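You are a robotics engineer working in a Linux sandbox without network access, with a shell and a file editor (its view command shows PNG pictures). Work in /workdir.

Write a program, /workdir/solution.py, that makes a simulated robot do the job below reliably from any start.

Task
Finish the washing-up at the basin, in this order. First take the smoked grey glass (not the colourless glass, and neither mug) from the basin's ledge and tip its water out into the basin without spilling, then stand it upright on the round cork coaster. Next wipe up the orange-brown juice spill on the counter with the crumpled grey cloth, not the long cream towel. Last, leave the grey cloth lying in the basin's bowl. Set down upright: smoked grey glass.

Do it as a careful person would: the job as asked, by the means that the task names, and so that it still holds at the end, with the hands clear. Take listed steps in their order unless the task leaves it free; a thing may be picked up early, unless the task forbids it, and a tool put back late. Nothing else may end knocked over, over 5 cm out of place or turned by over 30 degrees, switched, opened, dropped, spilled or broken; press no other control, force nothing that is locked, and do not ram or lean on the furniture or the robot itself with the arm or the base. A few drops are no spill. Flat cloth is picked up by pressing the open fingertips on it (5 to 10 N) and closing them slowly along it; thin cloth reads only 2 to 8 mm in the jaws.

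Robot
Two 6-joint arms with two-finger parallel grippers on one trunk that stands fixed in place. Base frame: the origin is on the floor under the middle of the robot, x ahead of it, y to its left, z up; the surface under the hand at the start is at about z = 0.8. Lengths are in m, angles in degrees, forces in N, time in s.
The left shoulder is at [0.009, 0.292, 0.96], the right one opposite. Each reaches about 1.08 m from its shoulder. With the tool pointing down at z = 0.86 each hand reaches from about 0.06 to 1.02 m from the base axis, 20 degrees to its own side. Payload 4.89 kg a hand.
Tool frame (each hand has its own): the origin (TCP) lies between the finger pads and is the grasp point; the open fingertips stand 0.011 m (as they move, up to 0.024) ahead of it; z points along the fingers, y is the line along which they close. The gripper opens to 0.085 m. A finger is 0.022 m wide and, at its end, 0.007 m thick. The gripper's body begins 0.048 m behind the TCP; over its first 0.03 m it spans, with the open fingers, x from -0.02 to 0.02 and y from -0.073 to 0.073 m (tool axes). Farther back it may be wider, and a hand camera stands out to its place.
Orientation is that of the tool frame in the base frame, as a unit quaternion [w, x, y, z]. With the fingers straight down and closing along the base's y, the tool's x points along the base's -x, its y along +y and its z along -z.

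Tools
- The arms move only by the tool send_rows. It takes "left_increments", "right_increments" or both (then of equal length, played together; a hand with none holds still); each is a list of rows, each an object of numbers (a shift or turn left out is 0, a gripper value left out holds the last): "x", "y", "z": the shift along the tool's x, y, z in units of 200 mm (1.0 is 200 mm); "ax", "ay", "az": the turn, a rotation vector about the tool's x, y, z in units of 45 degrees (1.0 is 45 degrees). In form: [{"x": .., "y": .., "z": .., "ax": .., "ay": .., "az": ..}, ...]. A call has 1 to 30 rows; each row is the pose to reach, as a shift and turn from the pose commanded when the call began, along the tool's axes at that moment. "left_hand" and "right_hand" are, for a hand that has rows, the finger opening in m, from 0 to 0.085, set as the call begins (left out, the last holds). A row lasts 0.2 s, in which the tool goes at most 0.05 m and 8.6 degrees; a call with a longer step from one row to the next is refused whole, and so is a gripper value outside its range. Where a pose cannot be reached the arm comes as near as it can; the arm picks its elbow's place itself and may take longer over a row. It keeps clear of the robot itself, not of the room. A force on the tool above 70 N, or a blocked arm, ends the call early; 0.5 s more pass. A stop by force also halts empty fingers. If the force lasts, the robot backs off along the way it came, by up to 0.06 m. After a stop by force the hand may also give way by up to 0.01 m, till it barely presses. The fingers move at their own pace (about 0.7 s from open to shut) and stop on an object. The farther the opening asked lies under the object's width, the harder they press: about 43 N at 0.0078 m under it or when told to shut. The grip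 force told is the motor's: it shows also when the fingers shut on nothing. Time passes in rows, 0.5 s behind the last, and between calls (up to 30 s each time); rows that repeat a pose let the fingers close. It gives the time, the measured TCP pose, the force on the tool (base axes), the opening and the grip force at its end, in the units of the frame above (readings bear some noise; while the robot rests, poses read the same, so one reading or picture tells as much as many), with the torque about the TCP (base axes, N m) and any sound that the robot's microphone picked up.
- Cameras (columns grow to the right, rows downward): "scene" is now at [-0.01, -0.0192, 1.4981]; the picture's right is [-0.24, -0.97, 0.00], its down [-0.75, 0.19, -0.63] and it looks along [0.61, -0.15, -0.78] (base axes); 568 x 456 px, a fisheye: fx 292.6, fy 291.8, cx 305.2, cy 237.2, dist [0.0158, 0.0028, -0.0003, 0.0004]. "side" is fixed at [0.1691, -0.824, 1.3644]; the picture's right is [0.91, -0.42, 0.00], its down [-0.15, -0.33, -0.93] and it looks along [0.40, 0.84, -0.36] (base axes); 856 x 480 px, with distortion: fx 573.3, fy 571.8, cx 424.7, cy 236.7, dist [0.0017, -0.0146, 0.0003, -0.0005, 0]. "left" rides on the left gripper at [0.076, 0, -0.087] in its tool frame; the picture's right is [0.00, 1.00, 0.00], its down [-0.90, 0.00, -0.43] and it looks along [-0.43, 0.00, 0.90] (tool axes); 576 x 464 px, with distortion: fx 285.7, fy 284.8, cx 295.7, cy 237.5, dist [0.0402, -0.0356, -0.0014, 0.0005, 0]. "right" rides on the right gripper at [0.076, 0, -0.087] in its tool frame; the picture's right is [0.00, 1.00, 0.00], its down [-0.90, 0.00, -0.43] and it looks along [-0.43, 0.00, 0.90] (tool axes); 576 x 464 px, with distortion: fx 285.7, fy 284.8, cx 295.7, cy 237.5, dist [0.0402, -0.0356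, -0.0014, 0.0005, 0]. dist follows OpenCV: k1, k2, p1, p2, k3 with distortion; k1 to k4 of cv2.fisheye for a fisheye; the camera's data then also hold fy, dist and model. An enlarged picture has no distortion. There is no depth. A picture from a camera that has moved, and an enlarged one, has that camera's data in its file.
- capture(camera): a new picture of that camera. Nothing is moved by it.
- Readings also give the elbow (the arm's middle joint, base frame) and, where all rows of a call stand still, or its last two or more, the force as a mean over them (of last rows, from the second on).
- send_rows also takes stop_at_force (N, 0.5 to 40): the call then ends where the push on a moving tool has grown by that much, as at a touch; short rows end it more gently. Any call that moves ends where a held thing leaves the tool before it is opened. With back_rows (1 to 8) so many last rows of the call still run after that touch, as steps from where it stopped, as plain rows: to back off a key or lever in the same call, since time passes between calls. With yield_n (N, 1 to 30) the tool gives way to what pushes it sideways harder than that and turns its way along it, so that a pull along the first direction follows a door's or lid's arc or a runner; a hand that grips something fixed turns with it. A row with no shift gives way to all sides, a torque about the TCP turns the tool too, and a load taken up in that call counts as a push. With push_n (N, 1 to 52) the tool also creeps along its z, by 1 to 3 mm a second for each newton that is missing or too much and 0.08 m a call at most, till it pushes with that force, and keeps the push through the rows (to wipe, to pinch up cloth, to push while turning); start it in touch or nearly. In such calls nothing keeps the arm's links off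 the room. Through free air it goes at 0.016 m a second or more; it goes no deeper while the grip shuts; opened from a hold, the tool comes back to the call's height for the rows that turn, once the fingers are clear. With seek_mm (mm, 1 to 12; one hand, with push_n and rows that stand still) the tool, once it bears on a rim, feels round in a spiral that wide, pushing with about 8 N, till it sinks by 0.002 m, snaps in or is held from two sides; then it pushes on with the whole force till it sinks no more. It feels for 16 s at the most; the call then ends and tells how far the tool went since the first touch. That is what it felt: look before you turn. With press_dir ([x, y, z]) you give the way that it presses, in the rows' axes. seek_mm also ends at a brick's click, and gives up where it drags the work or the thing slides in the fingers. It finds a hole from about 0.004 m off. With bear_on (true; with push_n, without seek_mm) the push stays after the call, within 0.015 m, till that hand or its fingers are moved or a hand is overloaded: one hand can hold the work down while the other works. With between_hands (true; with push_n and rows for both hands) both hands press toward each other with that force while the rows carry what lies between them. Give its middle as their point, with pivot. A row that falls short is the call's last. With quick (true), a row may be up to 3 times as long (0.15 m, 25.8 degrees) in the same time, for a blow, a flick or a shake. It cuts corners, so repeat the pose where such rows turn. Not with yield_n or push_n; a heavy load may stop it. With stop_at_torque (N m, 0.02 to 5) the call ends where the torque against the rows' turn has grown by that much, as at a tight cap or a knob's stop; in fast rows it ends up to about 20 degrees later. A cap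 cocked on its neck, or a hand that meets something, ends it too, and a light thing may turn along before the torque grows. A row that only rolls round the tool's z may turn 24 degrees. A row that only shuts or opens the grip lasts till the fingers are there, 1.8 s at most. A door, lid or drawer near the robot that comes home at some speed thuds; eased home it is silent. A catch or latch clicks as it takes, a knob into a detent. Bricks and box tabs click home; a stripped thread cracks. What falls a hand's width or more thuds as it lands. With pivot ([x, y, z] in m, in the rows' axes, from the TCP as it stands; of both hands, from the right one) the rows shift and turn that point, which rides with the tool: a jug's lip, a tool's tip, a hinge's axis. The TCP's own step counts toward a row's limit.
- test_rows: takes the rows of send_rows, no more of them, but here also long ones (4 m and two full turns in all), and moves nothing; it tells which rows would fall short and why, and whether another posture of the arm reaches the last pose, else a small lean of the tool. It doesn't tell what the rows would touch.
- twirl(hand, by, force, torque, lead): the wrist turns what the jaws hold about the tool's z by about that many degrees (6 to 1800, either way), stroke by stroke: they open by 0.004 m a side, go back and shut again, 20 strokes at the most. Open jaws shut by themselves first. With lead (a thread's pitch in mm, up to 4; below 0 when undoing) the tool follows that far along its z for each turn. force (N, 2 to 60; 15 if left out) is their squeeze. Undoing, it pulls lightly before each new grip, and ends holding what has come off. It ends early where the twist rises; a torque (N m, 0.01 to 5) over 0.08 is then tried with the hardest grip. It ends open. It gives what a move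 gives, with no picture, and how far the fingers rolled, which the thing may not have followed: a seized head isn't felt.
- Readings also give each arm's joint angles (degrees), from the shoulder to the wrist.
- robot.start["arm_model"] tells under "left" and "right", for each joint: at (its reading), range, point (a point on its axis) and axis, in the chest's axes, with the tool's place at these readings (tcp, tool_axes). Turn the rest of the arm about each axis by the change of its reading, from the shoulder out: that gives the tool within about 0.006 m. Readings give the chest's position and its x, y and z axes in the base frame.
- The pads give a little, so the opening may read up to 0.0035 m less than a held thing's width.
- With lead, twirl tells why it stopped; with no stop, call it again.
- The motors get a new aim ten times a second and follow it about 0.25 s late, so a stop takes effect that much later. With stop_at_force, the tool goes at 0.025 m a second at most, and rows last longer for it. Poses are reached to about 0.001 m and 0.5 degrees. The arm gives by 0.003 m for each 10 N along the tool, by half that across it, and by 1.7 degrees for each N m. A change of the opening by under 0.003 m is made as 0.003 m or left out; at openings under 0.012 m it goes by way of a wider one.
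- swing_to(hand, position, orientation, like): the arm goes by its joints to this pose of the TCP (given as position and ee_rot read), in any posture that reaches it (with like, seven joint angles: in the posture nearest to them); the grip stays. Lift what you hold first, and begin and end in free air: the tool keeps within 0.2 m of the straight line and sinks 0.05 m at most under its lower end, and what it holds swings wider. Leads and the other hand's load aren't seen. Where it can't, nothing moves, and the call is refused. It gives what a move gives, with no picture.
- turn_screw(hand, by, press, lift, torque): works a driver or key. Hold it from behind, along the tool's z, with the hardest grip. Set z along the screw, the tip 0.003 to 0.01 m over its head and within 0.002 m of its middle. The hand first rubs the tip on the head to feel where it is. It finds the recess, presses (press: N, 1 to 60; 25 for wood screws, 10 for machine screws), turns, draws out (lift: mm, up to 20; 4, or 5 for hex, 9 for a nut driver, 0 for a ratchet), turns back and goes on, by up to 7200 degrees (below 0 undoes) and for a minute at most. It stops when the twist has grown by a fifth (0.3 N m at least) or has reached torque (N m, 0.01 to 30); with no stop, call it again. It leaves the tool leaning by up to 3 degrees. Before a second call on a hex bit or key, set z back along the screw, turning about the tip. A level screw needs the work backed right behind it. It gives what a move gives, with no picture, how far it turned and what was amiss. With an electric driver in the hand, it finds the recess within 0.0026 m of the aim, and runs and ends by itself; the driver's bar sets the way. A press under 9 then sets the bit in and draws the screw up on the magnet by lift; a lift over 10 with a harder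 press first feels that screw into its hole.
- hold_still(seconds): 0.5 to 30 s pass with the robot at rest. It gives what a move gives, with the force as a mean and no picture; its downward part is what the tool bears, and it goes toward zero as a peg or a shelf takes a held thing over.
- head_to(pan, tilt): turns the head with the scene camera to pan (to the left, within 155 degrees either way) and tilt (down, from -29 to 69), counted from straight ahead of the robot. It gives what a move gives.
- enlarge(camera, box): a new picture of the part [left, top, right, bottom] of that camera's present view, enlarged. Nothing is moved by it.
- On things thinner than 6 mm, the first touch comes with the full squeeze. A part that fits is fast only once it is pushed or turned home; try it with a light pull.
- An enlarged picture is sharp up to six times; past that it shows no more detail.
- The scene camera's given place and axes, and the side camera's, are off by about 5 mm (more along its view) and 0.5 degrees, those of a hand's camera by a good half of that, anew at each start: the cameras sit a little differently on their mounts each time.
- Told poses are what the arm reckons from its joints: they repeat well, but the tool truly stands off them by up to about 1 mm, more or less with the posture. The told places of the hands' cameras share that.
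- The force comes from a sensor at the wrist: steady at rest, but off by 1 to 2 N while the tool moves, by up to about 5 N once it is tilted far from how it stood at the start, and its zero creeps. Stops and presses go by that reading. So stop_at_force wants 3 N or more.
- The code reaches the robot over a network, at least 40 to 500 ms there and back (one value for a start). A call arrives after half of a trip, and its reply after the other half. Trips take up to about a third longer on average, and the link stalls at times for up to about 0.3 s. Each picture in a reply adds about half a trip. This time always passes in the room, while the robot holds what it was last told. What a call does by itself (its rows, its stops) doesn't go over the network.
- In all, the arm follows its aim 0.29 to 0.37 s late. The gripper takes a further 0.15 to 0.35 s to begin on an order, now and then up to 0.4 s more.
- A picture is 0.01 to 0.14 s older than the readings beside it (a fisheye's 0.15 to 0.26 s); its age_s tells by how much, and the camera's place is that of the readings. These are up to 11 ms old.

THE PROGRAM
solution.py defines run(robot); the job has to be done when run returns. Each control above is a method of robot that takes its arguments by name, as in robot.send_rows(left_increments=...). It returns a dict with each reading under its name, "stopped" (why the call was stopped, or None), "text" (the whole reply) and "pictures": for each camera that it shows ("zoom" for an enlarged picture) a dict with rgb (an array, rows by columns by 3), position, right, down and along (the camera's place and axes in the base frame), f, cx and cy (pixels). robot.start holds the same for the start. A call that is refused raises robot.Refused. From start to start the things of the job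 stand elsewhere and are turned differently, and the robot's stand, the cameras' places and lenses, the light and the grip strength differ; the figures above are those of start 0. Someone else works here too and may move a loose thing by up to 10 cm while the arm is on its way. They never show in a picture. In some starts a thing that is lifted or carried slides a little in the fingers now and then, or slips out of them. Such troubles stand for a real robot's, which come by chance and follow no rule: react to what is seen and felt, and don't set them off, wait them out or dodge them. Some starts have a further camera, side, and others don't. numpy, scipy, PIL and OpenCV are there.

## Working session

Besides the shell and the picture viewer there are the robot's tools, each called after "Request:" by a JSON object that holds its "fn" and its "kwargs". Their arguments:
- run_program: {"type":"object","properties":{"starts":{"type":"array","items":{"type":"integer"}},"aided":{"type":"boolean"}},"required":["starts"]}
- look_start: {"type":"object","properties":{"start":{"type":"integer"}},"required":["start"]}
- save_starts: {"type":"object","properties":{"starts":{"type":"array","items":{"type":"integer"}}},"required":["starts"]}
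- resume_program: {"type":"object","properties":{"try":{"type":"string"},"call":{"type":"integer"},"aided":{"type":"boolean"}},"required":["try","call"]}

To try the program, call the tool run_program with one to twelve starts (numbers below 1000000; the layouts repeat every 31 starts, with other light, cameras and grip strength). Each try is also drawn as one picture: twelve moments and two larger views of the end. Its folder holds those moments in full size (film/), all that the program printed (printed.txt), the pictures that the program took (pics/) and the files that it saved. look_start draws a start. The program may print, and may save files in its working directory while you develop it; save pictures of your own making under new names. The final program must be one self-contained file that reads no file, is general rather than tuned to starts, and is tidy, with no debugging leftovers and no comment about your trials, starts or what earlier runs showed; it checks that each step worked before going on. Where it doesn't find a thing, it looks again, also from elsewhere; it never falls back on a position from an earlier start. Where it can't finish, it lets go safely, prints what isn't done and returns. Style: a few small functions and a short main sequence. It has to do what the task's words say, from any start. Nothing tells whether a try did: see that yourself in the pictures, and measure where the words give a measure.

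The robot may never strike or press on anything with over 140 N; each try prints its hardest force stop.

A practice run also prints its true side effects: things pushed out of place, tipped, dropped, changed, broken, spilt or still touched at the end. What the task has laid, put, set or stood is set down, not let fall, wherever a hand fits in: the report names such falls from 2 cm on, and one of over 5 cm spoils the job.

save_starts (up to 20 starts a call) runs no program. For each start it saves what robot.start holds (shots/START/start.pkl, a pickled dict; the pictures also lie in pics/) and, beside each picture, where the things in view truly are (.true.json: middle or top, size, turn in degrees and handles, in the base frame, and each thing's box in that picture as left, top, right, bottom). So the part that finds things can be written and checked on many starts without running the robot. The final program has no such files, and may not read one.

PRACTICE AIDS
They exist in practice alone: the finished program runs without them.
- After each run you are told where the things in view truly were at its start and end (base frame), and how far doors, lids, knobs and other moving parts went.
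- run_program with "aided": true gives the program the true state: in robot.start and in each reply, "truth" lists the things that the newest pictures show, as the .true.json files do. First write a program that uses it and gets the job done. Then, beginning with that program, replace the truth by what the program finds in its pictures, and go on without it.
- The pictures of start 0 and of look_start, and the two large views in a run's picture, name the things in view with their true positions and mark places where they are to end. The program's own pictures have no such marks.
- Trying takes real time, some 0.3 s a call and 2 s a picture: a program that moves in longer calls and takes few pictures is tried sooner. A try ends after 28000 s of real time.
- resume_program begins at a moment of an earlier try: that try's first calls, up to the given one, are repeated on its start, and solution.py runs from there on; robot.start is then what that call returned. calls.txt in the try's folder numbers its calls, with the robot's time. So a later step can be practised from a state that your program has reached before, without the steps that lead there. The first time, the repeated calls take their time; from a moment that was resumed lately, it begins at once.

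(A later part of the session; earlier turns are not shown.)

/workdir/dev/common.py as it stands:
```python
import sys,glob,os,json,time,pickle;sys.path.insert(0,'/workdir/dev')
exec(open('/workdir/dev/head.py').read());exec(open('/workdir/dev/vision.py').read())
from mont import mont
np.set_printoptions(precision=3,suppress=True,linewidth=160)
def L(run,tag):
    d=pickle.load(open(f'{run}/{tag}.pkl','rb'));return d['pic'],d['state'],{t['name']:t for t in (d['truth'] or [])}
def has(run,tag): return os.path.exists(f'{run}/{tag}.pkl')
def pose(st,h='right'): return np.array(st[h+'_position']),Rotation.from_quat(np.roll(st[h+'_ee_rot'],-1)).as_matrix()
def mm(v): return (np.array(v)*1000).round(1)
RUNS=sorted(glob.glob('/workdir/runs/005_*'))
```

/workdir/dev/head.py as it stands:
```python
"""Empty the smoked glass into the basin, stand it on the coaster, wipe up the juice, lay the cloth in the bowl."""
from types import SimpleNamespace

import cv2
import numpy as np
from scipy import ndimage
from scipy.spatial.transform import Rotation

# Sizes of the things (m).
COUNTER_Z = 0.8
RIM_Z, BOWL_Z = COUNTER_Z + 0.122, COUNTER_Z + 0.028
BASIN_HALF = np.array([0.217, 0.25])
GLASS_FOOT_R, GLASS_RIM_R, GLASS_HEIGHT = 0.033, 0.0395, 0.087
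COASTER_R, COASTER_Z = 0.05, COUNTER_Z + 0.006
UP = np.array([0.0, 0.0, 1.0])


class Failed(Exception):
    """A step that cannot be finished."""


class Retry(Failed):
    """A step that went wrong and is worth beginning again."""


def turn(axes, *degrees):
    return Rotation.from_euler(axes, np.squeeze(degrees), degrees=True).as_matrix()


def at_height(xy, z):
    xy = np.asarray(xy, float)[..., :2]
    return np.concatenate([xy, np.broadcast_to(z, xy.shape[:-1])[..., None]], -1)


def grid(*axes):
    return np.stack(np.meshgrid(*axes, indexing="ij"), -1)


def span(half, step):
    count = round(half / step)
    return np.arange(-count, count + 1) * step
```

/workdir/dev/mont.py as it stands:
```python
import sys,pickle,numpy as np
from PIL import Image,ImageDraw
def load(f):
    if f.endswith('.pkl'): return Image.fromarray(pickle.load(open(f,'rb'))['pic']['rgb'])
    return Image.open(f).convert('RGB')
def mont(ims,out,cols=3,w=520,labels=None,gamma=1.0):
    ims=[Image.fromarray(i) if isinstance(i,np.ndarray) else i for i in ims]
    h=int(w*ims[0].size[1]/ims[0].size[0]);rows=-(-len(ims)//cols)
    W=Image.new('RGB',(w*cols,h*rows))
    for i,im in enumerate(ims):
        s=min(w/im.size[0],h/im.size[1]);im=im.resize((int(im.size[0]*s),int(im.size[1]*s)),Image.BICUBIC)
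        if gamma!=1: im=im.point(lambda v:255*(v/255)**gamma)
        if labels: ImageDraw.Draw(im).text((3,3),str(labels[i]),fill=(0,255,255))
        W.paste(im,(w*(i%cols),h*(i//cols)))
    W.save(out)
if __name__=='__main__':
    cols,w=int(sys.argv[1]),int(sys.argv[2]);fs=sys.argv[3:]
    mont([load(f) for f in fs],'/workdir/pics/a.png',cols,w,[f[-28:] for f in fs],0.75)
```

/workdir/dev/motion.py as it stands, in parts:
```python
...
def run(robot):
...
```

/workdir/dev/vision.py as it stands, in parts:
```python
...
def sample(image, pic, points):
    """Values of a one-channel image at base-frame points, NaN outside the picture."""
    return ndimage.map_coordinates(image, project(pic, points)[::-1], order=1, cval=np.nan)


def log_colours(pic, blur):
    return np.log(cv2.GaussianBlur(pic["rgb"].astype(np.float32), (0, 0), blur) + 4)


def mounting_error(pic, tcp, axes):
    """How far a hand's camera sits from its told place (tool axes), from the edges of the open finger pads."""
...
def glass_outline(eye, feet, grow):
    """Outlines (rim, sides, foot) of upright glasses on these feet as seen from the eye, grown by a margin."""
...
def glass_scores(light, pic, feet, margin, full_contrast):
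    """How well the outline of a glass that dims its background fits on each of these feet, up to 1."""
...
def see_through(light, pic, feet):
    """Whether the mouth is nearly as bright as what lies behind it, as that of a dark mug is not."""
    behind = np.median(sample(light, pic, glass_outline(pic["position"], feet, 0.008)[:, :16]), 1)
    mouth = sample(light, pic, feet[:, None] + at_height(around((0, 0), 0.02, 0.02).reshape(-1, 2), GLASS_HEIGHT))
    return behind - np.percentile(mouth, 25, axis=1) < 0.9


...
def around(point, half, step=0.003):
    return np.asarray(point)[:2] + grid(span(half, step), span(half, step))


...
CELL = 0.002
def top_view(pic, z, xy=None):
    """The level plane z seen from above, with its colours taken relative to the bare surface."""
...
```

```bash
cd /workdir; cut -c1-190 runs/006_start17/log.txt; sed -n 36,60p runs/006_start0/log.txt | cut -c1-150; tail -32 runs/006_start9/log.txt | grep -B1 '>'| cut -c1-150
```

```text
1 t 1.9 send_rows 6 [0.3577, -0.1504, 1.2935] F [0.1, 0.2, 0.4] gap 0.0853 0.1   
2 t 4.5 send_rows 9 [0.5498, -0.3601, 1.1694] F [-0.3, 0.2, 0.6] gap 0.0853 0.0   
3 t 5.9 head_to 0 45 [0.5497, -0.3599, 1.1695] F [-0.1, 0.7, 0.1] gap 0.0853 0.0   
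4 capture {'camera': 'scene'}
    > find_basin middle [0.821 0.199] score 0.93
5 capture {'camera': 'scene'}
6 enlarge {'camera': 'scene', 'box': [179, 89, 331, 242]}
    > find_glass [ 0.9881 -0.0107  0.922 ]
7 t 8.4 send_rows 2 [0.5499, -0.36, 1.1706] F [0.6, 0.7, 0.2] gap 0.0853 0.1   
8 t 10.7 swing_to right [0.46, -0.0606, 1.2703] F [0.8, 0.6, -2.2] gap 0.0853 0.1   
9 t 13.4 swing_to right [0.6401, -0.2003, 1.1696] F [1.7, -0.2, -0.7] gap 0.0853 0.0   
10 t 14.4 send_rows 1 0.085 [0.6401, -0.2002, 1.1696] F [1.81, -0.31, -0.65] gap 0.0853 0.0   
11 t 16.3 send_rows 6 [0.8022, -0.0919, 1.1701] F [1.8, -0.6, -1.7] gap 0.0853 0.0   
12 t 18.3 send_rows 6 [0.8037, -0.0921, 1.0391] F [1.7, 0.0, -1.5] gap 0.0853 0.1   
13 capture {'camera': 'right'}
    > mounting_error [0.0021 0.0012 0.0006]
    > find_glass [ 0.9959 -0.0077  0.922 ]
14 t 20.4 send_rows 5 [0.9244, -0.0391, 1.0393] F [1.3, -0.8, -1.5] gap 0.0853 0.1   
15 t 21.9 send_rows 4 [0.9248, -0.0389, 0.9789] F [1.2, -0.3, -1.2] gap 0.0853 0.1   
16 capture {'camera': 'right'}
    > find_glass [ 0.9959 -0.0077  0.922 ]
17 t 23.4 send_rows 2 [0.9249, -0.0389, 0.9789] F [1.4, -0.5, -1.1] gap 0.0853 0.1   
18 t 27.4 send_rows 5 5 [0.9934, -0.0092, 0.972] F [1.5, 0.0, -2.0] gap 0.0853 0.1   
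19 t 29.4 send_rows 1 0.0 [0.9934, -0.0095, 0.972] F [1.68, -0.1, -2.09] gap 0.0752 30.6   
20 t 31.1 send_rows 5 [0.9836, -0.0127, 0.9883] F [2.3, -0.3, -4.5] gap 0.0752 30.1   
21 t 33.8 send_rows 10 [0.8746, -0.0608, 1.0038] F [2.2, 0.4, -4.1] gap 0.0752 30.5   
22 t 37.8 send_rows 16 [0.785, 0.1399, 0.9905] F [1.5, -0.9, -4.4] gap 0.0752 31.0   
23 t 44.4 send_rows 29 [0.7835, 0.1395, 0.99] F [2.4, -0.4, -3.2] gap 0.0752 30.5   
24 t 47.9 send_rows 14 [0.7844, 0.1397, 0.9904] F [1.4, -0.5, -2.8] gap 0.0752 29.9   
25 t 50.0 hold_still 1.5 [0.7844, 0.1397, 0.9903] F [1.44, -0.73, -2.91] gap 0.0752 29.9   
26 t 54.6 send_rows 19 [0.7843, 0.1398, 0.9903] F [2.0, -0.1, -3.8] gap 0.0743 29.0   
27 t 55.7 send_rows 2 [0.7838, 0.1394, 1.0099] F [2.0, -0.1, -3.2] gap 0.0736 26.0   
28 capture {'camera': 'left'}
    > find_coaster [0.342 0.083]
29 t 59.2 send_rows 11 [0.4887, 0.0993, 1.0089] F [2.2, 0.0, -3.5] gap 0.0732 25.0   
30 capture {'camera': 'left'}
    > find_coaster [0.342 0.083]
31 t 61.6 send_rows 6 [0.3409, 0.0807, 1.0096] F [1.8, -0.1, -3.6] gap 0.0732 24.7   
32 t 63.7 send_rows 7 [0.3399, 0.0818, 0.8915] F [1.9, 0.6, -3.5] gap 0.0732 25.1   
33 t 66.8 send_rows 18 4 [0.3409, 0.0821, 0.8525] F [1.8, 0.4, -2.2] gap 0.0732 25.1 stopped in row 13 (right hand): the force on the tool changed by as much as was asked; the commanded pose
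34 t 68.6 send_rows 3 0.085 [0.3408, 0.082, 0.8525] F [1.53, -0.03, -1.75] gap 0.0853 0.0   
35 t 70.7 send_rows 7 [0.301, 0.0118, 0.8593] F [2.0, 0.1, -1.7] gap 0.0853 0.1   
36 capture {'camera': 'right'}
    > find_glass [0.3428 0.0834 0.806 ]
    > find_coaster [0.3433 0.0837]
37 t 72.9 send_rows 6 [0.3018, 0.0121, 1.0505] F [2.2, 0.0, -2.2] gap 0.0853 0.2   
38 t 76.1 send_rows 12 [0.6406, -0.2002, 1.168] F [1.1, 0.0, -1.3] gap 0.0853 0.1   
39 t 78.8 swing_to right [0.4599, -0.0601, 1.2698] F [1.3, 0.3, -1.0] gap 0.0853 0.0   
40 t 81.1 swing_to right [0.5499, -0.3602, 1.1699] F [0.2, 0.6, 0.8] gap 0.0853 0.2   
41 t 82.1 send_rows 1 0.085 [0.5498, -0.3602, 1.1699] F [0.23, 0.68, 0.79] gap 0.0853 0.1   
42 t 83.2 send_rows 2 [0.5498, -0.3602, 1.1699] F [0.2, 0.9, 0.8] gap 0.0853 0.1   
43 capture {'camera': 'right'}
    > find_spill n=42 cm2 mean [ 0.474 -0.098] ptp [0.07  0.086]
44 capture {'camera': 'right'}
    > find_cloth n=216 cm2 mean [ 0.687 -0.183] ptp [0.196 0.146]
45 t 87.1 send_rows 11 [0.6875, -0.1821, 1.0002] F [-0.2, -0.6, 1.0] gap 0.0853 0.2   
46 capture {'camera': 'right'}
    > find_cloth n=218 cm2 mean [ 0.688 -0.182] ptp [0.194 0.146]
47 t 88.8 send_rows 4 [0.6876, -0.1824, 0.9197] F [0.7, 0.0, 1.5] gap 0.0853 0.0   
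48 capture {'camera': 'right'}
    > find_cloth n=209 cm2 mean [ 0.689 -0.181] ptp [0.196 0.146]
49 t 90.2 send_rows 2 [0.6887, -0.1815, 0.9201] F [0.6, -0.1, 1.3] gap 0.0853 0.1   
50 t 91.9 send_rows 5 [0.6888, -0.1814, 0.8598] F [0.1, -0.5, 1.4] gap 0.0853 0.3   
51 t 95.0 send_rows 18 5 [0.6887, -0.1815, 0.8235] F [0.1, 0.4, 2.1] gap 0.0853 0.2 stopped in row 12 (right hand): the force on the tool changed by as much as was asked; the commanded pose 
52 t 98.3 send_rows 3 0.06 6 [0.6893, -0.1816, 0.8286] F [0.4, -0.72, 8.12] gap 0.0608 1.3   
53 t 101.3 send_rows 3 0.04 6 [0.6891, -0.1817, 0.8324] F [0.44, -1.77, 6.3] gap 0.0407 1.8   
54 t 103.4 send_rows 3 0.02 6 [0.6887, -0.1812, 0.8345] F [0.94, -1.16, 7.26] gap 0.0211 4.0   
55 t 105.5 send_rows 3 0.0 6 [0.689, -0.1812, 0.835] F [0.24, -1.41, 5.94] gap 0.014 25.4   
56 t 108.1 send_rows 9 [0.6892, -0.1826, 0.9774] F [0.3, -0.2, 0.5] gap 0.0136 24.5   
57 t 110.7 send_rows 9 [0.4733, -0.0985, 0.9808] F [0.7, -0.4, 0.4] gap 0.0136 23.3   
58 t 112.8 send_rows 7 [0.4739, -0.0988, 0.87] F [0.6, 0.7, 0.5] gap 0.0136 23.4   
59 t 115.6 send_rows 18 5 [0.4743, -0.0984, 0.8397] F [0.1, -0.1, 3.7] gap 0.0136 24.1 stopped in row 11 (right hand): the force on the tool changed by as much as was asked; the commanded po
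60 t 117.7 send_rows 7 8 [0.4271, -0.1386, 0.8374] F [0.9, 2.4, 7.5] gap 0.0136 23.8   
61 t 120.5 send_rows 10 8 [0.5253, -0.1392, 0.836] F [-3.2, -0.2, 8.9] gap 0.0136 24.2   
62 t 122.1 send_rows 4 8 [0.5263, -0.1146, 0.836] F [-0.2, -2.7, 8.1] gap 0.0136 24.0   
63 t 124.8 send_rows 10 8 [0.4277, -0.1129, 0.836] F [3.3, 0.4, 8.3] gap 0.0136 23.5   
64 t 126.4 send_rows 4 8 [0.4266, -0.0892, 0.8361] F [0.5, -3.2, 7.6] gap 0.0136 24.4   
65 t 129.1 send_rows 10 8 [0.5238, -0.0869, 0.8361] F [-2.8, 0.3, 8.1] gap 0.0136 24.0   
66 t 130.7 send_rows 4 8 [0.5273, -0.064, 0.8362] F [0.3, -2.6, 7.4] gap 0.0136 24.5   
67 t 133.4 send_rows 10 8 [0.4282, -0.0623, 0.8359] F [3.7, 0.4, 8.3] gap 0.0136 24.5   
68 t 136.2 send_rows 10 8 [0.4457, -0.1579, 0.8357] F [-0.2, 3.1, 9.1] gap 0.0136 24.2   
69 t 139.1 send_rows 11 8 [0.4471, -0.0454, 0.8355] F [-0.3, -2.7, 7.7] gap 0.0136 24.3   
70 t 140.7 send_rows 4 8 [0.4762, -0.0417, 0.836] F [-2.3, 0.3, 7.1] gap 0.0136 23.7   
71 t 143.6 send_rows 11 8 [0.4774, -0.1583, 0.8354] F [-0.1, 3.0, 8.4] gap 0.0136 23.6   
72 t 145.2 send_rows 4 8 [0.5061, -0.1603, 0.8352] F [-2.7, 0.0, 8.5] gap 0.0136 24.3   
73 t 148.1 send_rows 11 8 [0.5076, -0.0439, 0.8353] F [1.1, -2.8, 8.2] gap 0.0136 24.5   
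74 t 150.3 send_rows 7 8 [0.4738, -0.096, 0.8355] F [1.9, 3.1, 7.4] gap 0.0136 24.2   
75 t 152.8 send_rows 9 [0.4734, -0.0972, 0.9766] F [-0.8, -0.1, -0.4] gap 0.0136 23.8   
76 t 155.2 send_rows 8 [0.6346, -0.2186, 0.9994] F [0.7, 0.9, 0.7] gap 0.0136 23.8   
77 capture {'camera': 'scene'}
78 enlarge {'camera': 'scene', 'box': [288, 241, 390, 343]}
    > juice_left 0.0
79 t 157.5 send_rows 6 [0.6346, -0.2179, 1.0902] F [0.0, 0.4, 0.5] gap 0.0136 23.6   
80 t 161.0 send_rows 14 [0.7797, 0.1398, 1.0895] F [0.0, -0.1, 0.3] gap 0.0132 22.8   
81 t 164.0 send_rows 11 [0.7804, 0.1391, 0.9036] F [1.1, 0.1, 0.4] gap 0.0132 22.4   
82 t 166.8 send_rows 18 4 [0.7806, 0.1398, 0.8712] F [0.5, 0.4, 3.3] gap 0.0132 23.1 stopped in row 11 (right hand): the force on the tool changed by as much as was asked; the commanded pose
83 t 169.1 send_rows 3 0.06 [0.7805, 0.1398, 0.871] F [0.37, 0.03, 1.31] gap 0.0601 0.1   
84 t 171.3 send_rows 7 [0.7571, 0.1258, 0.946] F [0.0, 1.0, 0.8] gap 0.0601 0.1   
85 t 173.8 send_rows 9 [0.7566, 0.1256, 1.0894] F [0.1, -0.4, 0.8] gap 0.0601 0.1   
86 t 177.6 send_rows 15 [0.5478, -0.3587, 1.171] F [0.3, 0.4, 1.2] gap 0.0601 0.0   
87 capture {'camera': 'scene'}
88 enlarge {'camera': 'scene', 'box': [182, 132, 350, 300]}
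    > find_cloth n=188 cm2 mean [0.782 0.142] ptp [0.168 0.172]
30 capture {'camera': 'left'}
    > find_coaster [0.3723 0.3363]
31 t 62.7 send_rows 7 [0.3699, 0.334, 1.011] F [-0.1, 1.7, -2.7] gap 0.0748 41.8   
32 t 65.0 send_rows 7 [0.3706, 0.3337, 0.8913] F [-0.1, 1.5, -2.2] gap 0.0748 42.1   
33 t 67.9 send_rows 18 4 [0.3703, 0.3343, 0.8553] F [0.3, 2.2, 0.1] gap 0.0748 41.5 stopped in row 12 (right hand): the force on the tool changed by a
34 t 69.9 send_rows 3 0.085 [0.3703, 0.3343, 0.8554] F [-0.11, 1.5, -0.35] gap 0.0852 0.1   
35 t 72.1 send_rows 7 [0.3401, 0.26, 0.8621] F [0.0, 1.9, -0.2] gap 0.0852 0.1   
36 capture {'camera': 'right'}
    > find_glass None
    > find_coaster [0.3753 0.3293]
!! Retry the glass does not stand on the coaster
37 t 73.4 send_rows 1 0.085 [0.34, 0.2601, 0.862] F [-0.03, 1.76, -0.64] gap 0.0852 0.0   
38 t 74.6 send_rows 2 [0.3421, 0.2641, 0.8631] F [-0.2, 2.2, -1.0] gap 0.0852 0.0   
39 t 75.8 send_rows 2 [0.3433, 0.2648, 0.8623] F [-0.5, 1.1, -0.8] gap 0.0852 0.1   
40 capture {'camera': 'right'}
    > find_glass None
41 capture {'camera': 'scene'}
42 enlarge {'camera': 'scene', 'box': [84, 217, 287, 420]}
    > find_glass None
43 t 77.9 head_to 5 50 [0.3433, 0.2648, 0.8623] F [-0.2, 1.8, -0.8] gap 0.0852 0.0   
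44 capture {'camera': 'scene'}
45 enlarge {'camera': 'scene', 'box': [98, 182, 303, 387]}
    > find_glass None
46 t 79.8 send_rows 2 [0.3433, 0.2648, 0.8623] F [-0.3, 1.7, -0.8] gap 0.0852 0.2   
47 capture {'camera': 'left'}
88 enlarge {'camera': 'scene', 'box': [179, 133, 347, 301]}
    > find_cloth None
--
91 enlarge {'camera': 'scene', 'box': [200, 103, 369, 272]}
    > find_cloth None
--
95 t 177.5 send_rows 2 [0.5514, -0.3611, 1.1688] F [0.5, 0.5, -0.9] gap 0.06 0.1   
    > find_cloth None
--
98 enlarge {'camera': 'scene', 'box': [96, 154, 263, 321]}
    > find_cloth None
--
102 t 183.2 send_rows 5 [0.5514, -0.3602, 1.169] F [0.7, -0.1, -0.3] gap 0.06 0.0   
    > find_cloth None
--
105 enlarge {'camera': 'scene', 'box': [244, 170, 412, 338]}
    > find_cloth None
--
109 t 188.7 send_rows 5 [0.5514, -0.361, 1.169] F [0.6, 0.1, -0.4] gap 0.06 0.2   
    > find_cloth None
```

```bash
cd /workdir; R=runs/006_start; python3 dev/mont.py 4 420 ${R}0/p036.pkl ${R}9/p036.pkl ${R}26/p036.pkl ${R}0/p042.pkl ${R}9/p078.pkl ${R}17/p078.pkl ${R}26/p078.pkl ${R}9/p096.pkl ${R}9/p088.pkl ${R}17/p088.pkl ${R}26/p088.pkl ${R}9/p094.pkl 2>&1 | tail -1; ls ${R}9/*.pkl | xargs -n1 basename | tr '\n' ' '
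```

```text
FileNotFoundError: [Errno 2] No such file or directory: 'runs/006_start9/p096.pkl'
p004.pkl p005.pkl p006.pkl p013.pkl p016.pkl p028.pkl p030.pkl p036.pkl p043.pkl p044.pkl p046.pkl p048.pkl p077.pkl p078.pkl p087.pkl p088.pkl p090.pkl p091.pkl p093.pkl p094.pkl p097.pkl p098.pkl p100.pkl p101.pkl p104.pkl p105.pkl p107.pkl p108.pkl 
```

```bash
cd /workdir; R=runs/006_start; python3 dev/mont.py 4 420 ${R}0/p036.pkl ${R}9/p036.pkl ${R}26/p036.pkl ${R}0/p042.pkl ${R}9/p078.pkl ${R}17/p078.pkl ${R}26/p078.pkl ${R}9/p101.pkl ${R}9/p088.pkl ${R}17/p088.pkl ${R}26/p088.pkl ${R}9/p094.pkl 2>&1 | tail -1
```

```text
(no output)
```

View /workdir/pics/a.png

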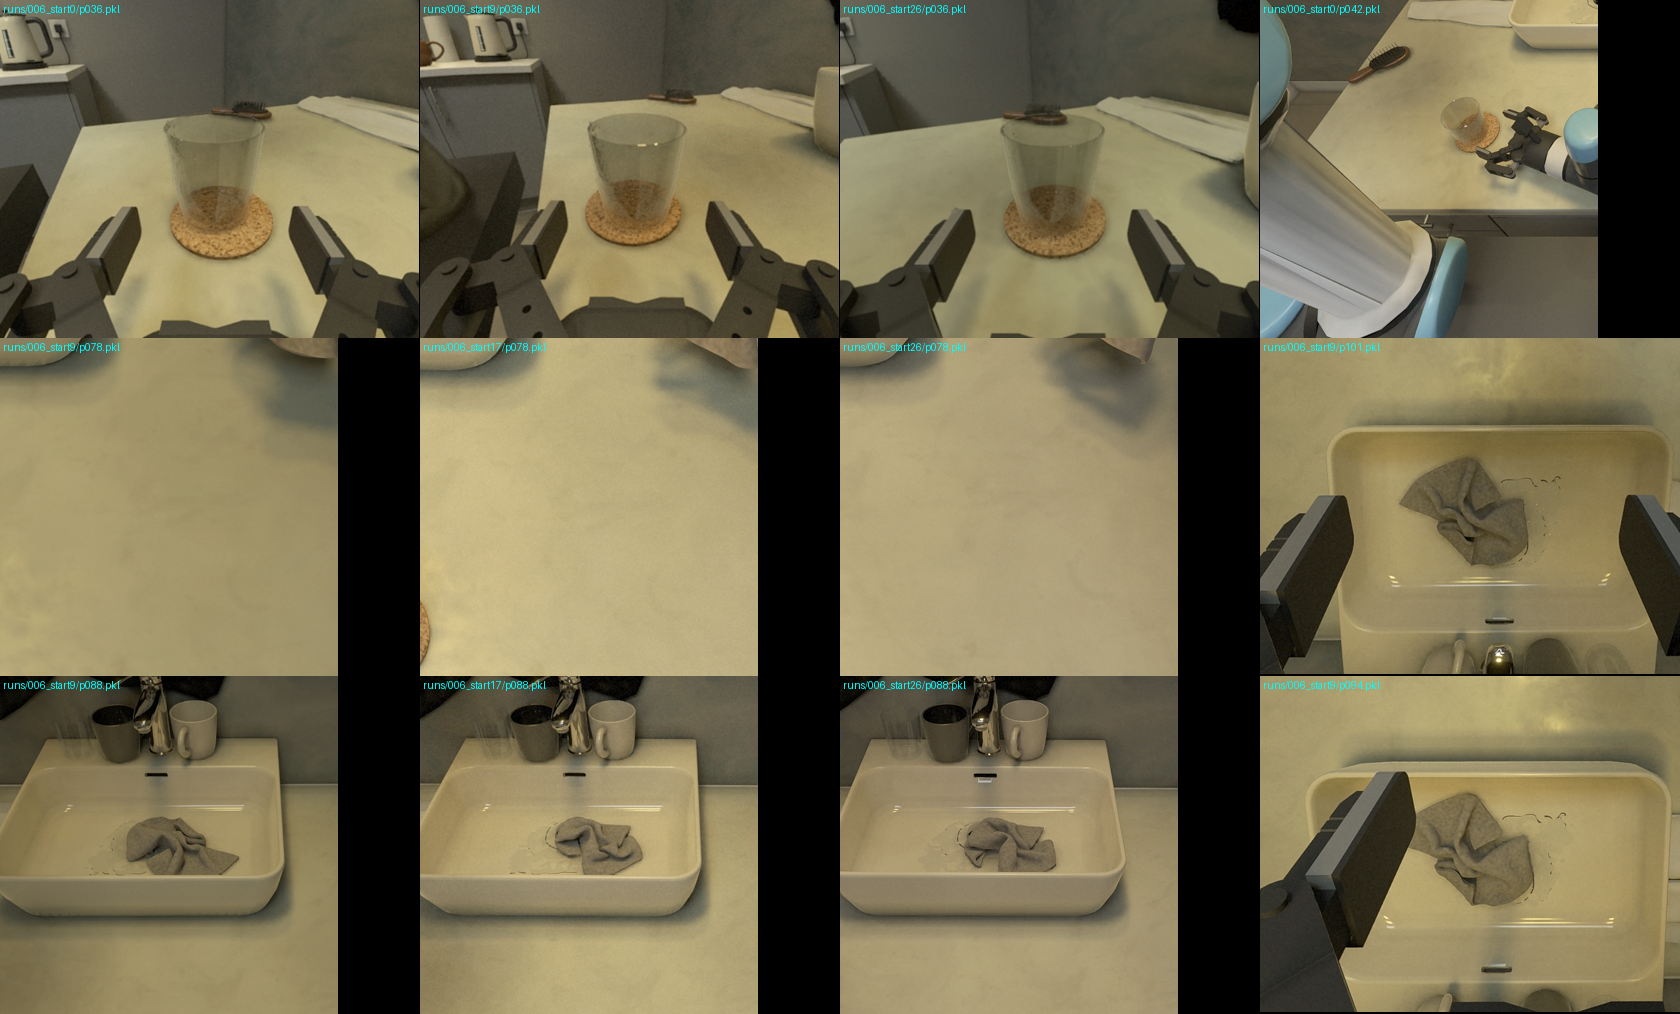

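```bash
cd /workdir; cat >> dev/common.py <<'E'
def P(run,n):
    d=pickle.load(open(f'/workdir/runs/{run}/p{n:03d}.pkl','rb'));return d['pic'],d['state']
E
cat > dev/t20.py <<'E'
from common import *
for run,n,G in(('006_start0',36,(0.373,0.335)),('006_start9',36,(0.31,0.346)),('006_start26',36,(0.506,0.396)),('006_start0',42,(0.373,0.335))):
    pic,st=P(run,n);light=log_colours(pic,.8).mean(2);feet=at_height(around(G,0.02,0.002).reshape(-1,2),COASTER_Z)
    s=glass_scores(light,pic,feet,0.002,0.15);i=s.argmax();inset = np.repeat([0, 0.001], [48, 16])
    a,b=(sample(light,pic,glass_outline(pic['position'],feet[i:i+1],g-inset)) for g in(-.002,.002))
    print(run,s.max().round(2),mm(feet[i,:2]-G),see_through(light,pic,feet[i:i+1]),(b-a).reshape(4,16).round(1))
ims=[]
for run,n,c in(('006_start9',88,(0.78,0.14)),('006_start17',88,(0.78,0.14)),('006_start26',88,(0.83,0.04)),('006_start9',101,(0.78,0.14))):
    v=top_view(P(run,n)[0],BOWL_Z+0.015,around(c,0.2,CELL))
    f=lambda v:cv2.cvtColor(np.clip(v[::-1,::-1],0,255).astype(np.uint8),cv2.COLOR_GRAY2RGB)
    ims.append([f(200+v.light*150),f(128+v.red*1200),f(128+v.grey*1200),f(255*v.bare)])
    inn=np.linalg.norm(v.xy-c,axis=-1)<0.04;print([np.percentile(x[inn],[10,50,90]).round(3) for x in(v.light,v.red,v.grey)])
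mont([r[j] for r in ims for j in range(4)],'pics/a.png',8,200)
E
python3 dev/t20.py
```

```text
006_start0 0.47 [ 2. 16.] [ True] [[-0.1 -0.6 -0.8  0.2 -0.  -0.4  0.6  0.5 -0.4 -0.3 -0.4 -0.5 -0.5 -0.1  0.5  0.3]
 [-0.1 -0.   0.1  0.2  0.2  0.2  0.1  0.2  0.2  0.2  0.2  0.2  0.3  0.4  0.1  0.3]
 [ 0.2  0.2  0.1  0.1  0.1  0.1  0.1  0.1  0.1  0.2  0.2  0.2  0.2  0.2  0.1 -0.1]
 [ 0.1  0.1  0.1  0.2  0.3  0.2  0.3 -0.  -0.   0.1  0.2  0.2  0.2  0.1  0.1  0.2]]
006_start9 0.71 [ 4. 18.] [ True] [[ 0.1  0.3  0.3  0.3  0.3  0.2  0.2  0.2  0.2  0.3  0.2  0.2  0.3  0.3  0.6  0.6]
 [-0.1 -0.3 -0.1 -0.2  0.1  0.2  0.1  0.4  0.5  0.5  0.5  0.5  0.5  0.6  0.5  0.6]
 [ 0.1  0.2  0.2  0.2  0.2  0.1  0.1  0.1  0.1  0.2  0.1  0.1  0.1  0.1  0.2  0.1]
 [-0.1 -0.   0.1  0.1  0.2  0.2  0.1  0.1 -0.1 -0.   0.1  0.  -0.   0.1  0.1  0.2]]
006_start26 0.53 [0. 6.] [ True] [[-0.2  0.1  0.2  0.3  0.2  0.2  1.1  0.3 -0.1 -0.4  0.1  0.4 -0.9  0.1  0.3  0.2]
 [-0.2 -0.2 -0.1  0.1  0.2  0.1  0.2  0.2  0.2  0.2  0.2  0.2  0.1  0.1  0.1  0.2]
 [ 0.1 -0.   0.   0.1  0.2  0.2  0.2  0.2  0.1  0.1  0.1  0.1  0.1  0.1  0.  -0.2]
 [-0.   0.   0.   0.   0.1  0.1  0.2  0.1  0.3  0.1  0.1  0.   0.2  0.  -0.   0. ]]
006_start0 0.57 [-2.  8.] [ True] [[ 0.   0.   0.   0.1  0.1  0.2  0.2  0.3  0.3  0.2  0.2  0.2  0.2  0.1  0.1  0.2]
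 [ 0.  -0.1 -0.2 -0.3 -0.3 -0.2 -0.2 -0.1 -0.   0.   0.   0.   0.   0.1  0.2  0.2]
 [-0.1  0.   0.1  0.1 -0.  -0.1  0.   0.1  0.1  0.1  0.1  0.1  0.2  0.2  0.1  0. ]
 [-0.   0.1  0.   0.   0.1  0.2  0.1  0.2  0.2  0.2  0.3  0.3  0.2  0.2  0.1  0. ]]
[array([-1.064, -0.64 , -0.418]), array([-0.033, -0.001,  0.013]), array([0.018, 0.029, 0.043])]
[array([-0.926, -0.532, -0.407]), array([-0.023,  0.009,  0.024]), array([0.025, 0.04 , 0.057])]
[array([-1.038, -0.529, -0.399]), array([-0.015,  0.002,  0.009]), array([0.017, 0.029, 0.05 ])]
[array([-1.13 , -0.711, -0.54 ]), array([-0.052, -0.006,  0.016]), array([-0.005,  0.015,  0.028])]
```

View /workdir/pics/a.png

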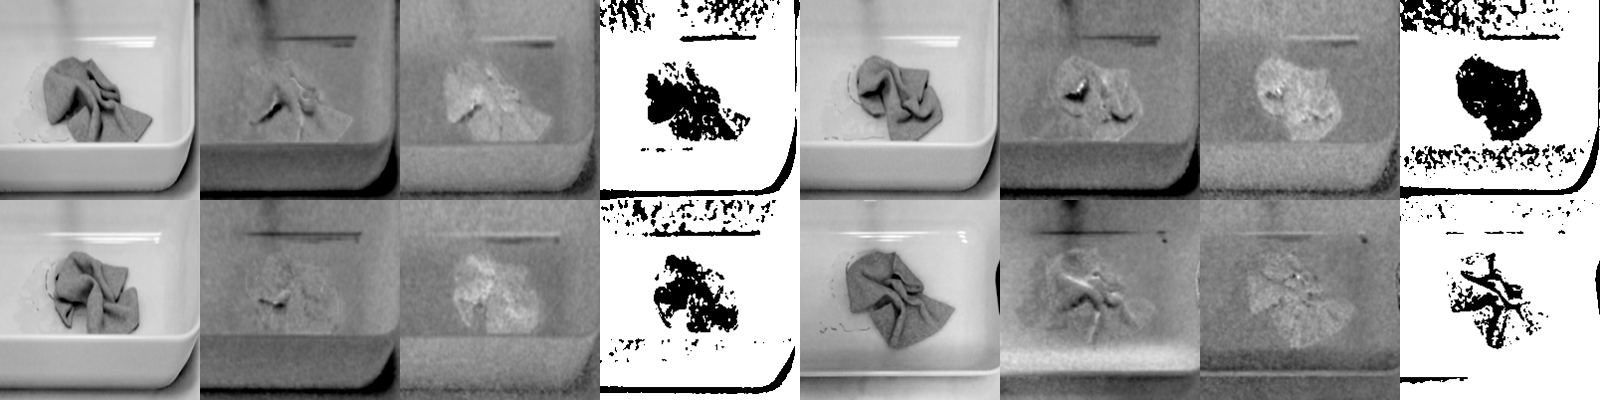

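```bash
cd /workdir; cat > dev/gdata.py <<'E'
from common import *
data=[]
for r in RUNS:
    if not has(r,'r1'):continue
    pic,st,_=L(r,'r1');e=mounting_error(pic,*pose(st))
    for tag in('r1','r3','r9'):
        if has(r,tag):
            pic,st,T=L(r,tag);p,R=pose(st);pic['position']=pic['position']+R@e
            data.append((r[-7:],tag,pic,R,np.array(T['smoked glass']['centre'])-UP*0.044))
for run,G0,G1 in(('006_start0',(1.004,-0.125),(0.373,0.335)),('006_start9',(0.983,-0.008),(0.31,0.346)),('006_start26',(1.026,-0.096),(0.506,0.396)),('006_start17',(0.996,-0.008),(0.342,0.084))):
    pic,st=P(run,13);e=mounting_error(pic,*pose(st))
    for n,tag,G in((13,'r1',(*G0,RIM_Z)),(16,'r3',(*G0,RIM_Z)),(36,'r9',(*G1,COASTER_Z))):
        pic,st=P(run,n);p,R=pose(st);pic['position']=pic['position']+R@e;data.append((run[-7:],tag,pic,R,np.array(G)))
pickle.dump(data,open('/workdir/dev/gdata.pkl','wb'))
E
python3 dev/gdata.py; cat > dev/t21.py <<'E'
from common import *
data=pickle.load(open('dev/gdata.pkl','rb'))
def near_rim(eye,feet,grow):
    away=feet[:,None,:2]-eye[:2];h=np.arctan2(away[...,1],away[...,0]);a=h+np.pi+np.linspace(-1.1,1.1,16)
    return feet[:,None]+np.stack([GLASS_RIM_R*np.cos(a),GLASS_RIM_R*np.sin(a),GLASS_HEIGHT+grow+0*a],-1)
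ims=[];rows={}
for n,tag,pic,R,G in data:
    C=log_colours(pic,0.8);G1=G[None];gs=np.arange(-0.008,0.0081,0.001)
    prof=np.array([[[np.concatenate([sample(C[...,c],pic,glass_outline(pic['position'],G1,g))[0],sample(C[...,c],pic,near_rim(pic['position'],G1,g))[0]])] for c in range(3)] for g in gs])[:,:,0]
    prof=np.median(prof.reshape(len(gs),3,5,16),-1);rows.setdefault(tag,[]).append(prof-prof[-1])
for tag,v in rows.items():
    v=np.median(v,0);print(tag,'(-8..8 mm)')
    for k,nm in enumerate(('farrim','side1','side2','foot','nearrim')):
        print('  ',nm.ljust(8),(v[:,:,k].mean(1)*100).round().astype(int),' r-b',((v[:,0,k]-v[:,2,k])*100).round().astype(int)[[0,3,5,7,9,11]])
E
python3 dev/t21.py
```

```text
r1 (-8..8 mm)
   farrim   [-32 -32 -32 -31 -30 -29 -28 -26 -23 -14  -6  -3  -1  -1  -1  -1   0]  r-b [ 9  6  4  4  2 -1]
   side1    [-10 -11 -12 -14 -12  -9  -6   0   2   0   3   4   2  -2  -3   0   0]  r-b [-13  -6 -11  -8  -8  -1]
   side2    [-34 -33 -33 -33 -32 -31 -27 -21 -16 -10  -8  -6  -5  -4  -3  -1   0]  r-b [-2 -5 -5 -8 -1 -1]
   foot     [-73 -70 -62 -52 -48 -45 -39 -27 -14  -9  -6  -5  -4  -3  -1  -1   0]  r-b [-15  -4  -2  -1  -2  -2]
   nearrim  [-18 -19 -19 -18 -18 -18 -18 -18 -17 -15 -10  -5  -3  -1  -1   0   0]  r-b [3 2 4 4 4 2]
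r3 (-8..8 mm)
   farrim   [-32 -31 -31 -30 -28 -26 -26 -26 -23  -8  -3   0   0  -1   0   0   0]  r-b [10  7  3  5 -2 -1]
   side1    [-17 -13 -11 -13 -13 -10  -5  -1   3   4   0  -1   0  -1  -1  -1   0]  r-b [ -6 -13 -10  -7  -3  -2]
   side2    [-37 -36 -37 -39 -38 -35 -32 -27 -21 -14  -9  -7  -7  -5  -4  -2   0]  r-b [ 2 -1 -5 -3  3  6]
   foot     [-67 -66 -61 -48 -44 -43 -41 -28 -15  -8  -5  -3  -2  -1  -1   0   0]  r-b [-21 -10  -4  -7  -3  -2]
   nearrim  [-18 -18 -17 -18 -18 -18 -18 -18 -19 -13  -6  -3  -2  -1  -1  -1   0]  r-b [6 5 4 4 3 2]
r9 (-8..8 mm)
   farrim   [-11 -12 -13 -14 -15 -16 -17 -20 -16  -1   3   3   2   2   1   0   0]  r-b [ 3  2  1  2 -1 -1]
   side1    [-48 -46 -43 -42 -40 -34 -29 -22 -16  -8  -2  -1   0   0   0   0   0]  r-b [ 7  3  2 -1 -1  0]
   side2    [-35 -34 -32 -31 -28 -25 -20 -17 -11  -5  -1   1   0   0   0   0   0]  r-b [-1 -2 -6 -3 -2 -1]
   foot     [-42 -41 -38 -35 -28 -27 -29 -23 -17 -13  -9  -6  -3   0   2   0   0]  r-b [ 0  0  2 -1 -4 -2]
   nearrim  [-16 -16 -17 -17 -18 -18 -18 -19 -16 -10  -2   0   1   1   1   1   0]  r-b [2 2 2 3 0 0]
```

```bash
cd /workdir; cat > dev/t22.py <<'E'
from common import *
import itertools
data=pickle.load(open('dev/gdata.pkl','rb'))
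def outline(eye,feet,grow):
    away = feet[:, None, :2] - eye[:2]
    heading = np.arctan2(away[..., 1], away[..., 0])
    taper = (GLASS_RIM_R - GLASS_FOOT_R) / 0.088
    at_eye = GLASS_FOOT_R + taper * (eye[2] - feet[:, None, 2])
    side = np.pi - np.arccos(np.clip(at_eye / np.linalg.norm(away, axis=-1), -1, 1))
    t, one = np.linspace(0, 1, 16), np.ones(16)
    near=side + 2 * (np.pi - side) * t
    angle = heading + np.hstack([side * (2 * t - 1), side * one, -side * one, near, np.pi+(near-np.pi)*0.8])
    level = np.hstack([one, t, t, 0 * t, one])
    radius = GLASS_FOOT_R + taper * 0.088 * level + grow*np.repeat([1,0],[64,16])
    height = level * (0.088 + 2 * grow) - grow + 0 * angle
    return feet[:, None] + np.stack([radius * np.cos(angle), radius * np.sin(angle), height], -1)
def con(light,pic,feet,m,si):
    inset=np.repeat([0,si,si,0.0013,-0.0005],16)
    i,o=(sample(light,pic,outline(pic['position'],feet,g-inset)) for g in(-m,m));return np.nan_to_num(o-i)
def sc(d,sat,neg,w,floor):
    d=d.copy();d[:,16:48]=np.maximum(d[:,16:48],-neg*d[:,16:48]);return np.average(np.maximum(np.tanh(d/sat),floor),1,np.repeat([1,1,1,1,w],16))
V=list(itertools.product((0.0025,),(0,0.0015),(0.12,),(0,0.7),(0,1),(-1,0)))
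res={v:[] for v in V}
F=list(itertools.product((0,0.001),(0.15,0.25),(0,0.7),(0,1),(-1,0)));fres={v:{} for v in F}
for n,tag,pic,R,G in data:
    light=log_colours(pic,0.8).mean(2);feet=at_height(around(G+[0.0011,0.0017,0],0.12,0.003).reshape(-1,2),G[2]);far=np.linalg.norm(feet-G,axis=1)>0.03
    D={k:con(light,pic,feet,*k) for k in {v[:2] for v in V}}
    for v in V:
        s=sc(D[v[:2]],*v[2:]);res[v].append((s[~far].max(),s[far].max(),np.linalg.norm(feet[s.argmax()]-G)))
    for v in F:
        foot=G+[0.003,0.003,0]
        for step in(0.002,0.0008):
            feet=at_height(around(foot,5*step,step).reshape(-1,2),G[2]);foot=feet[sc(con(light,pic,feet,step,v[0]),*v[1:]).argmax()]
        fres[v].setdefault(tag,[]).append(mm(R.T@(foot-G))[1:])
for v,r in res.items():
    r=np.array(r);print(v,'true',np.percentile(r[:,0],[0,10,50]).round(2),'false',np.percentile(r[:,1],[50,100]).round(2),'margin',np.percentile(r[:,0]-r[:,1],[0,10,50]).round(2),'err',mm(np.percentile(r[:,2],[50,90,100])))
for v,r in fres.items(): print(v,*[(t,np.mean(r[t],0).round(1).tolist(),np.abs(r[t]).max(0).tolist()) for t in('r3','r9')])
E
python3 dev/t22.py
```

```text
(0.0025, 0, 0.12, 0, 0, -1) true [0.47 0.67 0.8 ] false [0.57 0.65] margin [-0.03  0.13  0.23] err [ 5.1  8.7 34.4]
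(0.0025, 0, 0.12, 0, 0, 0) true [0.63 0.74 0.81] false [0.61 0.71] margin [0.02 0.12 0.2 ] err [ 7.2 10.2 14.3]
(0.0025, 0, 0.12, 0, 1, -1) true [0.45 0.64 0.72] false [0.5  0.59] margin [0.08 0.14 0.22] err [ 4.8  7.2 11.1]
(0.0025, 0, 0.12, 0, 1, 0) true [0.61 0.72 0.76] false [0.55 0.66] margin [0.12 0.13 0.2 ] err [4.4 7.1 8.5]
(0.0025, 0, 0.12, 0.7, 0, -1) true [0.51 0.73 0.86] false [0.61 0.68] margin [-0.01  0.13  0.24] err [ 4.4  7.5 34.6]
(0.0025, 0, 0.12, 0.7, 0, 0) true [0.68 0.81 0.88] false [0.66 0.75] margin [0.07 0.14 0.22] err [ 4.4  7.3 14.3]
(0.0025, 0, 0.12, 0.7, 1, -1) true [0.49 0.69 0.77] false [0.56 0.64] margin [0.05 0.16 0.2 ] err [2.5 6.1 7.3]
(0.0025, 0, 0.12, 0.7, 1, 0) true [0.65 0.78 0.84] false [0.63 0.7 ] margin [0.14 0.16 0.2 ] err [2.3 4.8 7.3]
(0.0025, 0.0015, 0.12, 0, 0, -1) true [0.47 0.7  0.82] false [0.57 0.66] margin [-0.01  0.14  0.25] err [ 4.7  8.7 34.4]
(0.0025, 0.0015, 0.12, 0, 0, 0) true [0.65 0.74 0.83] false [0.6  0.69] margin [0.08 0.14 0.23] err [ 4.4  8.4 14.3]
(0.0025, 0.0015, 0.12, 0, 1, -1) true [0.48 0.66 0.74] false [0.49 0.61] margin [0.12 0.16 0.24] err [ 4.4  7.2 10.2]
(0.0025, 0.0015, 0.12, 0, 1, 0) true [0.64 0.73 0.79] false [0.55 0.65] margin [0.11 0.16 0.25] err [4.3 5.1 6.2]
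(0.0025, 0.0015, 0.12, 0.7, 0, -1) true [0.5  0.72 0.85] false [0.61 0.68] margin [-0.02  0.16  0.25] err [ 4.7  8.6 34.6]
(0.0025, 0.0015, 0.12, 0.7, 0, 0) true [0.69 0.79 0.88] false [0.66 0.73] margin [0.1  0.14 0.23] err [2.5 6.1 8.8]
(0.0025, 0.0015, 0.12, 0.7, 1, -1) true [0.52 0.69 0.78] false [0.55 0.64] margin [0.08 0.16 0.22] err [4.4 6.8 7.2]
(0.0025, 0.0015, 0.12, 0.7, 1, 0) true [0.68 0.77 0.83] false [0.61 0.67] margin [0.14 0.16 0.21] err [2.3 4.7 5.2]
(0, 0.15, 0, 0, -1) ('r3', [0.2, 4.3], [3.3, 9.2]) ('r9', [-0.6, 1.0], [2.3, 10.7])
(0, 0.15, 0, 0, 0) ('r3', [0.1, 4.9], [2.2, 10.5]) ('r9', [-0.2, 1.4], [2.3, 11.4])
(0, 0.15, 0, 1, -1) ('r3', [0.0, -0.2], [5.6, 2.8]) ('r9', [-0.2, -0.1], [1.7, 3.4])
(0, 0.15, 0, 1, 0) ('r3', [-0.5, -0.0], [3.1, 2.1]) ('r9', [-0.1, -0.0], [2.2, 3.5])
(0, 0.15, 0.7, 0, -1) ('r3', [-0.7, -0.5], [2.9, 2.2]) ('r9', [-0.4, 1.1], [2.3, 10.0])
(0, 0.15, 0.7, 0, 0) ('r3', [-0.5, -0.5], [2.9, 3.1]) ('r9', [-0.2, -0.5], [1.7, 10.0])
(0, 0.15, 0.7, 1, -1) ('r3', [-0.7, -0.3], [3.1, 2.3]) ('r9', [-0.3, -0.2], [1.7, 3.4])
(0, 0.15, 0.7, 1, 0) ('r3', [-0.8, -0.5], [4.1, 2.3]) ('r9', [-0.1, -0.2], [1.9, 2.7])
(0, 0.25, 0, 0, -1) ('r3', [-0.1, 2.1], [3.3, 8.9]) ('r9', [-0.5, 0.8], [2.3, 10.0])
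(0, 0.25, 0, 0, 0) ('r3', [-0.2, 2.7], [2.6, 10.5]) ('r9', [-0.5, 0.6], [2.3, 10.0])
(0, 0.25, 0, 1, -1) ('r3', [-0.3, -0.2], [3.1, 2.1]) ('r9', [-0.1, -0.1], [1.9, 3.4])
(0, 0.25, 0, 1, 0) ('r3', [-0.4, -0.3], [3.1, 2.0]) ('r9', [-0.2, -0.2], [2.1, 3.0])
(0, 0.25, 0.7, 0, -1) ('r3', [-0.5, -0.5], [2.9, 2.2]) ('r9', [-0.6, 1.0], [2.3, 10.0])
(0, 0.25, 0.7, 0, 0) ('r3', [-0.9, -0.7], [3.3, 2.2]) ('r9', [-0.3, -0.1], [2.1, 10.0])
(0, 0.25, 0.7, 1, -1) ('r3', [-0.6, -0.2], [2.6, 3.8]) ('r9', [-0.2, -0.2], [1.7, 3.0])
(0, 0.25, 0.7, 1, 0) ('r3', [-0.9, -0.4], [4.1, 2.2]) ('r9', [-0.2, -0.1], [1.9, 3.0])
(0.001, 0.15, 0, 0, -1) ('r3', [-0.4, 3.3], [3.6, 9.4]) ('r9', [-0.3, -0.8], [2.3, 10.5])
(0.001, 0.15, 0, 0, 0) ('r3', [-0.0, 2.7], [2.6, 9.2]) ('r9', [-0.1, -1.0], [1.8, 9.7])
(0.001, 0.15, 0, 1, -1) ('r3', [-0.2, 0.9], [2.6, 8.9]) ('r9', [0.0, -0.3], [2.2, 3.6])
(0.001, 0.15, 0, 1, 0) ('r3', [-0.6, -0.1], [2.6, 2.1]) ('r9', [-0.2, -0.2], [2.2, 3.0])
(0.001, 0.15, 0.7, 0, -1) ('r3', [-1.1, -0.6], [3.5, 2.1]) ('r9', [0.0, -2.3], [1.8, 5.9])
(0.001, 0.15, 0.7, 0, 0) ('r3', [-1.2, -0.5], [3.2, 2.1]) ('r9', [0.0, -1.7], [2.4, 5.9])
(0.001, 0.15, 0.7, 1, -1) ('r3', [-1.5, -0.7], [4.7, 2.5]) ('r9', [0.1, -0.3], [2.2, 3.6])
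(0.001, 0.15, 0.7, 1, 0) ('r3', [-1.3, -0.5], [3.6, 2.3]) ('r9', [-0.1, -0.2], [2.2, 3.5])
(0.001, 0.25, 0, 0, -1) ('r3', [-0.5, 2.4], [3.6, 8.9]) ('r9', [-0.3, -0.4], [2.3, 10.1])
(0.001, 0.25, 0, 0, 0) ('r3', [-0.4, 0.8], [2.5, 8.9]) ('r9', [0.1, -1.1], [2.4, 8.3])
(0.001, 0.25, 0, 1, -1) ('r3', [-0.3, 0.0], [2.6, 2.6]) ('r9', [-0.1, -0.5], [2.1, 3.6])
(0.001, 0.25, 0, 1, 0) ('r3', [-0.7, -0.4], [2.6, 2.1]) ('r9', [-0.2, -0.3], [2.1, 3.6])
(0.001, 0.25, 0.7, 0, -1) ('r3', [-1.2, -0.5], [3.2, 2.1]) ('r9', [-0.0, -1.8], [1.8, 5.9])
(0.001, 0.25, 0.7, 0, 0) ('r3', [-1.3, -0.4], [3.4, 2.1]) ('r9', [-0.1, -1.8], [2.4, 5.9])
(0.001, 0.25, 0.7, 1, -1) ('r3', [-1.6, -0.7], [4.7, 2.1]) ('r9', [0.1, -0.3], [2.4, 3.6])
(0.001, 0.25, 0.7, 1, 0) ('r3', [-1.5, -0.6], [3.6, 2.1]) ('r9', [-0.1, -0.1], [2.4, 3.5])
```

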